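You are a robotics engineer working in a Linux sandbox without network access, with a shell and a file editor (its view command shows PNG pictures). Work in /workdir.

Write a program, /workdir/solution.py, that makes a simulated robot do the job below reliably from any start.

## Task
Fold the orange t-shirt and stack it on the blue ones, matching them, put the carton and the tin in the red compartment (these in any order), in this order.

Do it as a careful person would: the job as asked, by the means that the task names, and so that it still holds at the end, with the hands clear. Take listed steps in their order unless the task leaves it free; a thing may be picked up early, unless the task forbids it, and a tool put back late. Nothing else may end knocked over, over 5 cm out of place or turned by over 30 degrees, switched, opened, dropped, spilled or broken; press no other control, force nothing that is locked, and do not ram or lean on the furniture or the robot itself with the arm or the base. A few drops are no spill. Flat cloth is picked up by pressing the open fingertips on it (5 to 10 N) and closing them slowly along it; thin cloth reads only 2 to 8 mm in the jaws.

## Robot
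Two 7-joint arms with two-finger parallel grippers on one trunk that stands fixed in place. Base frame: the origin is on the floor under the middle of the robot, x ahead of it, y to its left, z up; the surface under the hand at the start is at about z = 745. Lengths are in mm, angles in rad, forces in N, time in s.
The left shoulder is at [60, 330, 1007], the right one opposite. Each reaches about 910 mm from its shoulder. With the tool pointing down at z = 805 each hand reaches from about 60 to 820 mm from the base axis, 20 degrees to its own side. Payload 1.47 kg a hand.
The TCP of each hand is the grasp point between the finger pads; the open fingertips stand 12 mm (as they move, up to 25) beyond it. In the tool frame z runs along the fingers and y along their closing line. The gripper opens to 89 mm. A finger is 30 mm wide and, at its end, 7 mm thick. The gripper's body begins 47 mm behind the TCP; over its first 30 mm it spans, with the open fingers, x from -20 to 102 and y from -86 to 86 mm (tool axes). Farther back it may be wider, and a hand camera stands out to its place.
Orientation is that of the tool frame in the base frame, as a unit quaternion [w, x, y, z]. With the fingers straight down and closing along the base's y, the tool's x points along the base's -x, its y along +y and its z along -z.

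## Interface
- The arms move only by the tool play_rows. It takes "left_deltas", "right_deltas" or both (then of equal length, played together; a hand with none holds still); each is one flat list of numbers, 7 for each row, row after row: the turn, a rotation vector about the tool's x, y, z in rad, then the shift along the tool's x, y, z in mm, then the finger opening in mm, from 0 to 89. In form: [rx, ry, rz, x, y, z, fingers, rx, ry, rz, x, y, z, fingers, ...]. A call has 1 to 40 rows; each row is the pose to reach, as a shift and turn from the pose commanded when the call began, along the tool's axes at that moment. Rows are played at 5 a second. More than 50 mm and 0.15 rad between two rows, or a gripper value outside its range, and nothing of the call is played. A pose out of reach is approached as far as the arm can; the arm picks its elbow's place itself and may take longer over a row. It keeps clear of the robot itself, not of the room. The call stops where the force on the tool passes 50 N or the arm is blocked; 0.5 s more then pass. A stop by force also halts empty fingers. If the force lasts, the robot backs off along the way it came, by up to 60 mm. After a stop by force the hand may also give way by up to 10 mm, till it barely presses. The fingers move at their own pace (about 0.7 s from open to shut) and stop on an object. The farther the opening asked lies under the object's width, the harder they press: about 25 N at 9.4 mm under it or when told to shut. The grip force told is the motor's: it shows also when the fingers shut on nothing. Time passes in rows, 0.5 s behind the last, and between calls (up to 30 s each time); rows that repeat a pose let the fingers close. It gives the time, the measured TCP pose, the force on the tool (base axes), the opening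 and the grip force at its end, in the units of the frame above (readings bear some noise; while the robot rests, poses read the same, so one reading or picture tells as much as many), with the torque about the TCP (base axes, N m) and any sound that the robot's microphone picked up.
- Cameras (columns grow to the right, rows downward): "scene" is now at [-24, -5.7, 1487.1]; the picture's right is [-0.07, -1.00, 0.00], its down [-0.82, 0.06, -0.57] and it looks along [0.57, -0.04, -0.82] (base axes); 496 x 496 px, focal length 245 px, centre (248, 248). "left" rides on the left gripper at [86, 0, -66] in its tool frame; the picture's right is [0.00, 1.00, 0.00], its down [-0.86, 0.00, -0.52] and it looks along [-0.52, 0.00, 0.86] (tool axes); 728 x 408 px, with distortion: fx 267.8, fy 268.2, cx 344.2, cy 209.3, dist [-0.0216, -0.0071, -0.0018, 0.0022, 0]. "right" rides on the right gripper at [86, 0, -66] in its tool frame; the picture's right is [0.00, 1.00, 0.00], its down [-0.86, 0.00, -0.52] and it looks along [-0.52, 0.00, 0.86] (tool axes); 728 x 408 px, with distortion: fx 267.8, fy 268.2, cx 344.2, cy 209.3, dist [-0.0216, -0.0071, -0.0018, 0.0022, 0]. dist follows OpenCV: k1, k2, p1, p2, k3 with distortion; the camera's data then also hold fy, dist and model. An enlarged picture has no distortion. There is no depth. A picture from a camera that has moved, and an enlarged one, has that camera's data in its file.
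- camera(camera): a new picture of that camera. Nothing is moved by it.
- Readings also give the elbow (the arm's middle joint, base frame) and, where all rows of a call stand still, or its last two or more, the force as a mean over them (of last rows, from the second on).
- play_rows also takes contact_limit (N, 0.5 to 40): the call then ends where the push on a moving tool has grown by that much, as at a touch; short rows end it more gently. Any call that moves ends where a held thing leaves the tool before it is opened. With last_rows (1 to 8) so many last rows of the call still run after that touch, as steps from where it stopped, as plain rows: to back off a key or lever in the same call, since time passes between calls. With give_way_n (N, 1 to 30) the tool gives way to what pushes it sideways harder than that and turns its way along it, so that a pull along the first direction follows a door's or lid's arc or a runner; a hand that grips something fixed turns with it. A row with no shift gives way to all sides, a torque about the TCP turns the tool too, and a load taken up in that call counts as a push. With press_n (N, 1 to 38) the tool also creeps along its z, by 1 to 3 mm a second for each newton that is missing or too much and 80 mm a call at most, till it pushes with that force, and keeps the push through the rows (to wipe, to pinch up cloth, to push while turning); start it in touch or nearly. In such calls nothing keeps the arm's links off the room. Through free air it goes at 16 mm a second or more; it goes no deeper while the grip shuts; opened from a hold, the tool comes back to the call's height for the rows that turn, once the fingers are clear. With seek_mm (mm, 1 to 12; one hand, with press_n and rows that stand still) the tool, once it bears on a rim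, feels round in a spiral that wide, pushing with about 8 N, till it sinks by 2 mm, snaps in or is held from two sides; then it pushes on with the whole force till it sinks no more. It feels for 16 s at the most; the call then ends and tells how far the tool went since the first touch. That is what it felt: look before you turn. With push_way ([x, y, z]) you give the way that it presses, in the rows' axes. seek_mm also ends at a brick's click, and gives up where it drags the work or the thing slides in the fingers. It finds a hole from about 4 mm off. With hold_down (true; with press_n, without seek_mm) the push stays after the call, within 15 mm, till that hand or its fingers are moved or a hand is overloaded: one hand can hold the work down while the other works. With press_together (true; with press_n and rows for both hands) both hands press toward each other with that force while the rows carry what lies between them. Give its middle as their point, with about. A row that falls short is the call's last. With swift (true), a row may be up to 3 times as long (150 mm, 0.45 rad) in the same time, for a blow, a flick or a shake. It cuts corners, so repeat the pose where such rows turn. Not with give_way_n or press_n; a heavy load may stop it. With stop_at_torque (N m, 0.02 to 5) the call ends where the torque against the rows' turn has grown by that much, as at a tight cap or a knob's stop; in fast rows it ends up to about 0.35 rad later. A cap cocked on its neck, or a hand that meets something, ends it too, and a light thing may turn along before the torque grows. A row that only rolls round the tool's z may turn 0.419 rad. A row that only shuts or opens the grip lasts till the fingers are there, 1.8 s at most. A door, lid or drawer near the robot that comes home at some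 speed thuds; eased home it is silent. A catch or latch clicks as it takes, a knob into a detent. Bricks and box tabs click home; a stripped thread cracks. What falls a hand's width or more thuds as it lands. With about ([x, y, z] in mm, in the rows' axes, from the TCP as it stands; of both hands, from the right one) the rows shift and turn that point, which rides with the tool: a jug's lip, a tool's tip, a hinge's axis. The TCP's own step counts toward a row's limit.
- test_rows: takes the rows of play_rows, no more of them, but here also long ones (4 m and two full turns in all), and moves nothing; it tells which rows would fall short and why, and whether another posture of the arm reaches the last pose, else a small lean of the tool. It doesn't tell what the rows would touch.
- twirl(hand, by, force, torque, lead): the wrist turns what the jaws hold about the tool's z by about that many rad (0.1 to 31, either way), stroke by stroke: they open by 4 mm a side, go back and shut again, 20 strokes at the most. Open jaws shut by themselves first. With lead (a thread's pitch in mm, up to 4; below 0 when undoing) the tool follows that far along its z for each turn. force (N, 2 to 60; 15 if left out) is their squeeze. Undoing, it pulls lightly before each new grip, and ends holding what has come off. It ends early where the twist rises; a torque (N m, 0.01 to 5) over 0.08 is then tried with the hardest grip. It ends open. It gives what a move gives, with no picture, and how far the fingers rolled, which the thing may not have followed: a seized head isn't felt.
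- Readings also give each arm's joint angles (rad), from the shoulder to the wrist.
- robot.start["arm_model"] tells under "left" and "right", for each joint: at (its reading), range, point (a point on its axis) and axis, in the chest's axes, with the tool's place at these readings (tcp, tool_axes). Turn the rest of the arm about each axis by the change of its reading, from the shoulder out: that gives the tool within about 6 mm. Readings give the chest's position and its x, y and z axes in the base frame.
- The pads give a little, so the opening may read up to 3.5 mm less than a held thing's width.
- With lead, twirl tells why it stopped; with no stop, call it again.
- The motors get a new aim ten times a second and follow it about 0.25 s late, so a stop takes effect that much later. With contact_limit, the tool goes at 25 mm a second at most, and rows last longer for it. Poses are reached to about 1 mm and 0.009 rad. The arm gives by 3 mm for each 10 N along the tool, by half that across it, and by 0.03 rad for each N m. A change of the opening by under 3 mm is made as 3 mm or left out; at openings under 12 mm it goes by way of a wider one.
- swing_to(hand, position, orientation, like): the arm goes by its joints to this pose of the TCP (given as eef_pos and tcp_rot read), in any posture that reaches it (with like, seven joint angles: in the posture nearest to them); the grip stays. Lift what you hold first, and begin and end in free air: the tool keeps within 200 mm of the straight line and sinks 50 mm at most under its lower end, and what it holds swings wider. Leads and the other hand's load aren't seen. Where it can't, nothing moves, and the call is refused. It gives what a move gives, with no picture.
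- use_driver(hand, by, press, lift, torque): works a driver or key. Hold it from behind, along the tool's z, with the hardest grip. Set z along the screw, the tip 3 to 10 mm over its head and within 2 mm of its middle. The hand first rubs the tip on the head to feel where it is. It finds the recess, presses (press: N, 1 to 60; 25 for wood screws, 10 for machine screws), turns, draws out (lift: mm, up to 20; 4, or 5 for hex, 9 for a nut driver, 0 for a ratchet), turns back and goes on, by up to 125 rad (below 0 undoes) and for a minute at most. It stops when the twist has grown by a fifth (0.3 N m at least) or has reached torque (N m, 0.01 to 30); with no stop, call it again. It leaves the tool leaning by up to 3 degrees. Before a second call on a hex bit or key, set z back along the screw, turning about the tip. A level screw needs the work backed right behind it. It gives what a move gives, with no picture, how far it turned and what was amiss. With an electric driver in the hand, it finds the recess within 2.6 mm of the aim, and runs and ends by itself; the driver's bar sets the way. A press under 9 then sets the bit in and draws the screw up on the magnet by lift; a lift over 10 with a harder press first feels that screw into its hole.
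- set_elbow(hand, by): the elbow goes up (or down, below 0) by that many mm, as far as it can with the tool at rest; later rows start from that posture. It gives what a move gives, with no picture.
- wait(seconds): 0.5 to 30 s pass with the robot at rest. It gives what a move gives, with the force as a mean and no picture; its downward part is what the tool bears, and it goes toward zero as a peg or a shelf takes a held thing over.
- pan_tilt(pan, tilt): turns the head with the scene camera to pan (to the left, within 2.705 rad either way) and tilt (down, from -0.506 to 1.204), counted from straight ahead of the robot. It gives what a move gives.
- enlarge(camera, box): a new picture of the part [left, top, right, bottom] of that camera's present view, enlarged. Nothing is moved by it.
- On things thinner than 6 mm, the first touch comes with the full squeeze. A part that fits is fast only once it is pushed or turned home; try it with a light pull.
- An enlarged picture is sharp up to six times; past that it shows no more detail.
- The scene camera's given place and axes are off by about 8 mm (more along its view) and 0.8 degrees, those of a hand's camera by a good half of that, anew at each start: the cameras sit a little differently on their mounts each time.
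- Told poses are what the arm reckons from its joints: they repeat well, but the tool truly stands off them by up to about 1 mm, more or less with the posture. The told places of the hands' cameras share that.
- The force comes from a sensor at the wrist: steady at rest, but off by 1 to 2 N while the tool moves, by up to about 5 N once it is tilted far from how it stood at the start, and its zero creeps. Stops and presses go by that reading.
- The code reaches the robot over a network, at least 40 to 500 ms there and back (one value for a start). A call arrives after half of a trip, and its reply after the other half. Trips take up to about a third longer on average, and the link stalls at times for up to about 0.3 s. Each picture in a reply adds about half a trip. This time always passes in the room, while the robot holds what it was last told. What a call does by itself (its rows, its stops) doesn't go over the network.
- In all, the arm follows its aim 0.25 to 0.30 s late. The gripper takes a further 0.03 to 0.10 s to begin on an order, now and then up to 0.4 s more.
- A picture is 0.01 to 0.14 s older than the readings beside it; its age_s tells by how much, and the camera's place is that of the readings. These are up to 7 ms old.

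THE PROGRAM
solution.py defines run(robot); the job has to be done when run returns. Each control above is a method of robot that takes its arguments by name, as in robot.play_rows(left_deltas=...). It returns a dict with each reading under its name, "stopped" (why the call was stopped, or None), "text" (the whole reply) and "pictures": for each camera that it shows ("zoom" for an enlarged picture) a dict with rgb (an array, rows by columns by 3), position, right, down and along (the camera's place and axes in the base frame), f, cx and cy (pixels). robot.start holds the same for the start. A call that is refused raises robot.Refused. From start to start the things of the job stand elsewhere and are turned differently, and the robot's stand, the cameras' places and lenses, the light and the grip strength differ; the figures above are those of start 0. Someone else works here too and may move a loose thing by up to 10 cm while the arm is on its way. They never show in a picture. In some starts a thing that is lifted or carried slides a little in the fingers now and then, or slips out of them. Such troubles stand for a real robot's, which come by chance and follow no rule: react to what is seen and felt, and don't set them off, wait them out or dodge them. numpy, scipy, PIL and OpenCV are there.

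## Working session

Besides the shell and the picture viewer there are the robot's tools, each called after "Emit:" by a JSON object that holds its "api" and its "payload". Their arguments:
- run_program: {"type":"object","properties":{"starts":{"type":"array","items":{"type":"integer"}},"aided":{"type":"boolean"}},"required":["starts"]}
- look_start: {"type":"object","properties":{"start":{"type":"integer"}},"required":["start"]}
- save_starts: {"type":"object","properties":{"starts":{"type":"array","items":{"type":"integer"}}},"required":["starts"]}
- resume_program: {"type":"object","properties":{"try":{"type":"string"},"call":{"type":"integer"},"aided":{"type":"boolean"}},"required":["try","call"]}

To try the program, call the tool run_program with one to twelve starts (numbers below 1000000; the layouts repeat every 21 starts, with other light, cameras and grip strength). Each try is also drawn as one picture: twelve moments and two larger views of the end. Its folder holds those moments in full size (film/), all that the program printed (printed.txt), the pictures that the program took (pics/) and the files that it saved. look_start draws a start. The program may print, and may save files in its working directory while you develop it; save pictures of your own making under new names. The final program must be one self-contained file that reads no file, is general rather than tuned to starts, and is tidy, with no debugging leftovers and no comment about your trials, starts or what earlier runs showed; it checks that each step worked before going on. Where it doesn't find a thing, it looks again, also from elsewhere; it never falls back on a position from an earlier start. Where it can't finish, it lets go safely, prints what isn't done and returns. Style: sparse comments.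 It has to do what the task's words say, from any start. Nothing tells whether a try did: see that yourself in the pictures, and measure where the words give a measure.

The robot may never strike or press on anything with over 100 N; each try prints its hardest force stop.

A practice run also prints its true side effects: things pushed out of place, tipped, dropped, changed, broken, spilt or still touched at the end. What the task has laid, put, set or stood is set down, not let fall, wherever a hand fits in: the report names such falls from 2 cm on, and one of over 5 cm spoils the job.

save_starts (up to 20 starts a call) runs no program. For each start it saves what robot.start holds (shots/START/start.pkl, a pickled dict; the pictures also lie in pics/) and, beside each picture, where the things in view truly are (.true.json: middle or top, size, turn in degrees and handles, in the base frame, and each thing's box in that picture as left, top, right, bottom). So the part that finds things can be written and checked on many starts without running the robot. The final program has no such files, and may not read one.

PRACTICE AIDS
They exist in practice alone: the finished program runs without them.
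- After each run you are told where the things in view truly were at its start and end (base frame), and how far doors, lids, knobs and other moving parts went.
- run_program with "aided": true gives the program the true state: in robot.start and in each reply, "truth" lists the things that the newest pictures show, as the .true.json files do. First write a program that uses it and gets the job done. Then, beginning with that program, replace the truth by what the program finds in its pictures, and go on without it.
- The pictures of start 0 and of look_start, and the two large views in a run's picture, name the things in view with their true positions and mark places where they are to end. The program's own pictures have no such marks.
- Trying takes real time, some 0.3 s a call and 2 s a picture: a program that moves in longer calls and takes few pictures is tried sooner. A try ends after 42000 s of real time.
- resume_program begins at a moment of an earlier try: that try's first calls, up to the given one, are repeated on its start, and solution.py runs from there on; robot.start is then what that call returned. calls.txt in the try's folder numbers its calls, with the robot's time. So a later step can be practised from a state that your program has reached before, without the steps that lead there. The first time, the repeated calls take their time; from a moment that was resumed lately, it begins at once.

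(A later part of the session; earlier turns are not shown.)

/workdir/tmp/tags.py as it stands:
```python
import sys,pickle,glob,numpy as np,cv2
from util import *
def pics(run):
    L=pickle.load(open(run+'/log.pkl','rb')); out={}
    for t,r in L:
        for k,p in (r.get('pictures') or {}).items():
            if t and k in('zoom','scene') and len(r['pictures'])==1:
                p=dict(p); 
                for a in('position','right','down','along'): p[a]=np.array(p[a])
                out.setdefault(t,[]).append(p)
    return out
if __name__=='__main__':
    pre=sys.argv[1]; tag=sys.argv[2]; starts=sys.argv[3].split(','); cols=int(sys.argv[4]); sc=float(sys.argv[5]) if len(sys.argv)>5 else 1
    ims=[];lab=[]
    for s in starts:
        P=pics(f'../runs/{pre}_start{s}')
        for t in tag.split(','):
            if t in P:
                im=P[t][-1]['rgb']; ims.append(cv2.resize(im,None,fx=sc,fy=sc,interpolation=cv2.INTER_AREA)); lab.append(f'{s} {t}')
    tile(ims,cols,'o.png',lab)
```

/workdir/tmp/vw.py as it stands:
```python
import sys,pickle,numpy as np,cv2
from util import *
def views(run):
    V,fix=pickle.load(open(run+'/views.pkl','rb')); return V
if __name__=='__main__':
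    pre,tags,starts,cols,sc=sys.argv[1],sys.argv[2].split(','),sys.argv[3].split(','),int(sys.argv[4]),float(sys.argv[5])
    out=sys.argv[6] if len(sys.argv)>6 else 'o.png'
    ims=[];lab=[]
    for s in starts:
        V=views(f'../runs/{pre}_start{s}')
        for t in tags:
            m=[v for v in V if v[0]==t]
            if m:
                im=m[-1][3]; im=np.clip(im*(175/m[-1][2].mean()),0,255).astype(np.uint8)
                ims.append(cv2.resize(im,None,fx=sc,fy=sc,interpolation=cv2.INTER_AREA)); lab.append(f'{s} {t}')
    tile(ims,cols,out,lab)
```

```bash
cd /workdir && nproc; for s in 0 1 2 3 4 5 6 7 8 10 14 18; do python - <<EOF
import re
N=open('runs/011_start$s/notes.txt').read().split('\n')
o=[]
for i,l in enumerate(N):
    if l.startswith('spacing'):
        f=re.findall(r"\], \[([^\]]*)\], ([\d.]+)\)",N[i-1])
        import numpy as np
        o.append(l[12:]+' F%.1f'%np.hypot(*eval(f[0][0])[:2])+('*' if 'stopped' in N[i-1] else ''))
print($s,' | '.join(o[:5]))
EOF
done; cd tmp; python tags.py 011 hang4 0,3,6,7 4 0.6; cp o.png o1.png; python vw.py 011 top 0,3,6,7 4 1.0 o2.png
```

```text
2
0 1 413 465 F2.8* | 2 252 270 F3.0* | 2 276 292 F1.1 | 2 259 276 F3.1* | 3 387 400 F2.9*
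1 1 401 464 F2.9* | 2 245 264 F2.0* | 3 359 381 F1.1 | 2 128 154 F1.7* | 2 154 170 F0.5
2 1 420 470 F2.1* | 2 255 281 F2.9* | 3 382 398 F2.6*
3 1 413 466 F2.1* | 2 254 278 F2.7* | 3 384 401 F2.4* | 4 140 146 F2.4
4 1 406 463 F3.1* | 2 255 279 F3.6* | 3 340 353 F2.8*
5 1 404 468 F2.5* | 2 257 275 F2.5* | 3 355 377 F2.6 | 2 127 143 F1.8 | 2 185 217 F2.8
6 1 404 460 F2.1* | 2 257 277 F2.3* | 3 375 397 F2.3 | 4 139 145 F1.3
7 1 410 456 F2.4* | 2 252 284 F1.9 | 3 374 396 F2.5 | 4 140 146 F1.5
8 1 404 451 F2.2* | 2 259 276 F1.0* | 3 384 397 F0.7* | 2 128 144 F1.0 | 2 159 186 F1.5*
10 1 403 456 F2.2* | 2 256 280 F0.5* | 1 428 494 F2.0* | 2 258 290 F0.4 | 2 280 296 F0.1
14 1 408 477 F2.9* | 2 251 271 F2.6* | 3 387 409 F2.5
18 1 406 469 F2.3* | 2 252 268 F2.7* | 3 382 404 F1.6 | 2 127 143 F1.0 | 2 126 158 F2.9
```

View /workdir/tmp/o1.png

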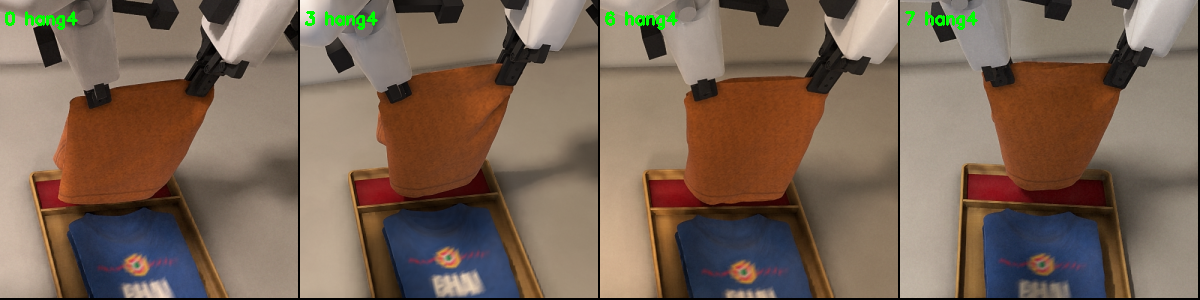

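View /workdir/tmp/o2.png

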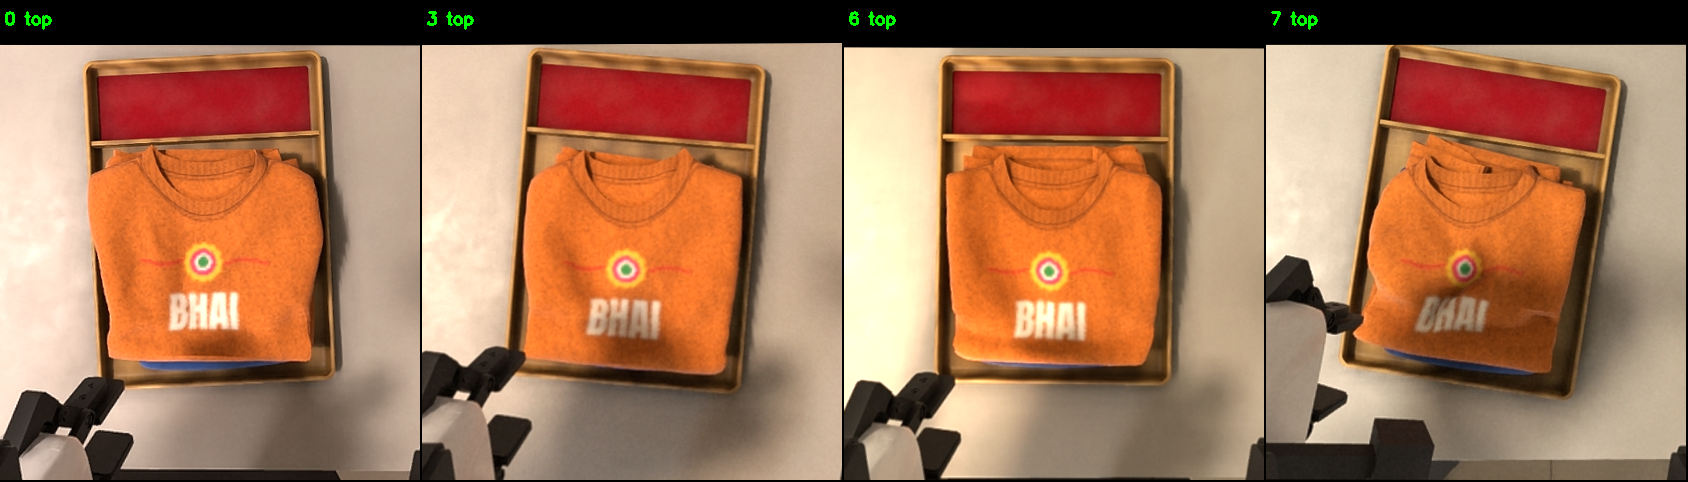

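```bash
cd /workdir && for s in 0 1 2 3 5 6 7 8 14; do python - <<EOF
import re
N=[l for l in open('runs/011_start$s/notes.txt').read().split('\n') if 'fold_half' in l and ' play_' in l]
o=[]
for l in N:
    f=re.findall(r"\('[lr]', (\[[^\]]*\]), (\[[^\]]*\]), ([\d.]+)\)",l)
    if float(f[0][2])<15: o.append('%s %s/%s z%d/%d'%(l.split()[2].split('/')[-1][:3],f[0][2],f[1][2],eval(f[0][0])[2],eval(f[1][0])[2]))
print($s,' | '.join(o[:5]))
EOF
done; cat dev/mock2.py | head -80; cat tmp/dry.py
```

```text
0 pin 1.2/2.8 z776/775 | pin 3.2/2.8 z775/775 | car 2.8/2.4 z786/790
1 pin 2.1/2.3 z776/774 | car 2.1/2.3 z786/788
2 pin 2.3/3.5 z776/774 | car 2.0/3.2 z787/790
3 pin 0.0/4.1 z774/776 | pin 1.9/3.6 z775/776 | car 1.9/1.9 z788/789
5 pin 0.0/2.8 z776/776 | pin 0.0/2.4 z776/776 | pin 1.6/2.4 z774/776
6 pin 0.0/3.2 z776/776 | pin 2.0/3.2 z776/776 | car 2.0/2.4 z789/788
7 pin 1.4/4.1 z777/777 | pin 3.1/4.1 z776/777 | car 2.0/3.7 z787/788
8 pin 0.8/3.6 z777/776 | pin 0.0/3.6 z777/776 | pin 0.0/3.6 z776/776
14 pin 3.8/2.4 z776/776 | car 3.5/2.1 z789/789
"""Draws the scene, for dry runs."""
import pickle,numpy as np,cv2,sys
from mock import Mock
class Mock2(Mock):
    def __init__(s,n,S):
        super().__init__(n); s.S=S; s.T={t['name']:t for t in s.start['truth']}; s.held=None; s.O=None
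        s.pos={k:np.array(s.T[k]['centre'][:2]) for k in('carton','tin')}; s.yaw={k:np.radians(s.T[k]['yaw']) for k in s.pos}
    def play_rows(s,**k):
        r=super().play_rows(**k)
        for h in('left','right'):
            if h+'_deltas' not in k: continue
            p=np.array(s.st[h+'_eef_pos']); g=k[h+'_deltas'][-1]
            for nm,size in(('carton',70),('tin',50)):
                if s.held==(h,nm):
                    s.pos[nm]=p[:2]
                    if g>size: s.held=None
                elif np.linalg.norm(p[:2]-s.pos[nm])<12 and p[2]<775 and 20<g<size: s.held=(h,nm)
                if s.held==(h,nm): s.st[h+'_grip_width']=size-1
        return s.rep()
    def enlarge(s,camera,box):
        S=s.S; assert box[2]-box[0]>10 and box[3]-box[1]>10,box
        cam=dict(position=np.array([400.,-100,6750]),right=np.array([0,-1.,0]),down=np.array([-1.,0,0]),along=np.array([0,0,-1.]),f=6000,cx=900,cy=700)
        im=np.full((1200,1800,3),(180,165,150),np.uint8)
        def poly(P,c): cv2.fillPoly(im,[np.round(S.project(cam,np.c_[P,np.full(len(P),750)])).astype(np.int32)],c)
        R=np.array([(1,1),(1,-1),(-1,-1),(-1,1)]); k=s.T['red compartment']; A=S.Axes(k['top'][:2],S.heading(np.radians(k['yaw']+90))); tag=S.TAG[0]; j=S.JOB[-1]
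        if j.tray: A=j.tray.moved(0,134)
        poly(A.world(R*(116,32)),(140,25,30)); poly(A.world(R*(90,110)+(0,-180)),(40,70,130))
        for nm,c in s.pos.items():
            if nm=='carton': poly(S.Axes(c,S.heading(s.yaw[nm])).world(R*(25,35)),(220,50,105))
            else: poly(c+25*S.heading(np.linspace(0,6.3,30)).T,(230,180,60)); poly(c+18*S.heading(np.linspace(0,6.3,30)).T,(200,50,50))
        half=np.array([(0,14),(28,11),(53,0),(143,43),(246,127),(178,205),(153,185),(153,430)]); O=np.vstack([half,half[::-1]*(-1,1)]).astype(float); up=None
        if tag=='heap' and s.O is None: s.O=np.array(s.T['orange t-shirt']['corners'])[:,:2],None
        elif tag=='dragged': O[:,1]=np.minimum(O[:,1],210); s.O=S.Axes((640,max(-100,j.right+420)),S.heading(2.9)).world(O),None
        elif tag=='laid': O[:,1]=np.maximum(O[:,1]-120,0); s.O=s.sites[-1].world(O),None
        elif tag=='shaken': O[:,0]*=.7; s.O=s.sites[-1].world(O),None
        elif tag=='flat':
            if s.hem: O[:,1]=430-O[:,1]
            s.O=s.sites[-1].world(O),s.sites[-1].world((0,280)) if s.hem else None
        elif tag[:4] in('side','half'):
            O[:,0]=np.minimum(O[:,0],92)
            if tag!='side1': O[:,0]=np.clip(O[:,0],-92,92)
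            if tag[:4]=='half': O[:,1]=np.maximum(O[:,1],215); up=s.sites[-1].world((0,300))
            s.O=s.sites[-1].world(O),up
        elif tag in('top','end','final'): s.O=A.world(R*(92,110)+(0,-180)),A.world((0,-200))
        if s.O:
            poly(s.O[0],(200,103,42))
            if s.O[1] is not None: poly(s.O[1]+R*28,(230,230,230))
        return s.rep({'zoom':dict(cam,rgb=im)})
import sys,os,importlib; sys.path[:0]=['/workdir','/workdir/dev']
from mock2 import Mock2; import solution as S, numpy as np
for n in map(int,sys.argv[1].split(',')):
    importlib.reload(S)
    if os.path.exists('notes.txt'): os.remove('notes.txt')
    m=Mock2(n,S); f=S.Job.choose_site; m.sites=[]
    def g(s,*a): m.sites.append(f(s,*a)); return m.sites[-1]
    S.Job.choose_site=g; leans=[]; p=S.Arms.pinch; he=S.Job.hang_by_end
    def hb(s,a,hem): m.hem=hem; return he(s,a,hem)
    S.Job.hang_by_end=hb
    def pinch(s,spots,*a,**k):
        r=p(s,spots,*a,**k); leans.append('/'.join('%.2f,%.2f'%(abs(s.q[h][4:6]@spots[h][1]),abs(s.q[h][4:6]@S.left_of(spots[h][1]))) for h in spots).replace('0.00,0.00','-').replace('0.','.')+(' c%d'%S.clearance(s.q) if len(spots)>1 and S.clearance(s.q)<200 else '')); return r
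    S.Arms.pinch=pinch; pl=S.Arms.play; low=[]
    def play(s,rows,**k):
        if len(rows)>1:
            c=min(S.clearance(dict(left=a,right=b)) for a,b in zip(rows['left'],rows['right']))
            if c<145: low.append((len(S.LOG),round(c)))
        return pl(s,rows,**k)
    S.Arms.play=play
    S.run(m); t=open('notes.txt').read()
    print(n,m.st['t'],[l[5:] for l in t.split('\n') if l.startswith('site')],' | '.join(leans),low,[l for l in t.split('\n') if l.startswith(('TROUB','slid','in '))],t[t.index('Traceback'):][-700:] if 'Traceback' in t else '')
```

```bash
cd /workdir/tmp && python vw.py 011 side2 3,8,6,2 2 1.4 o1.png
```

```text
(no output)
```

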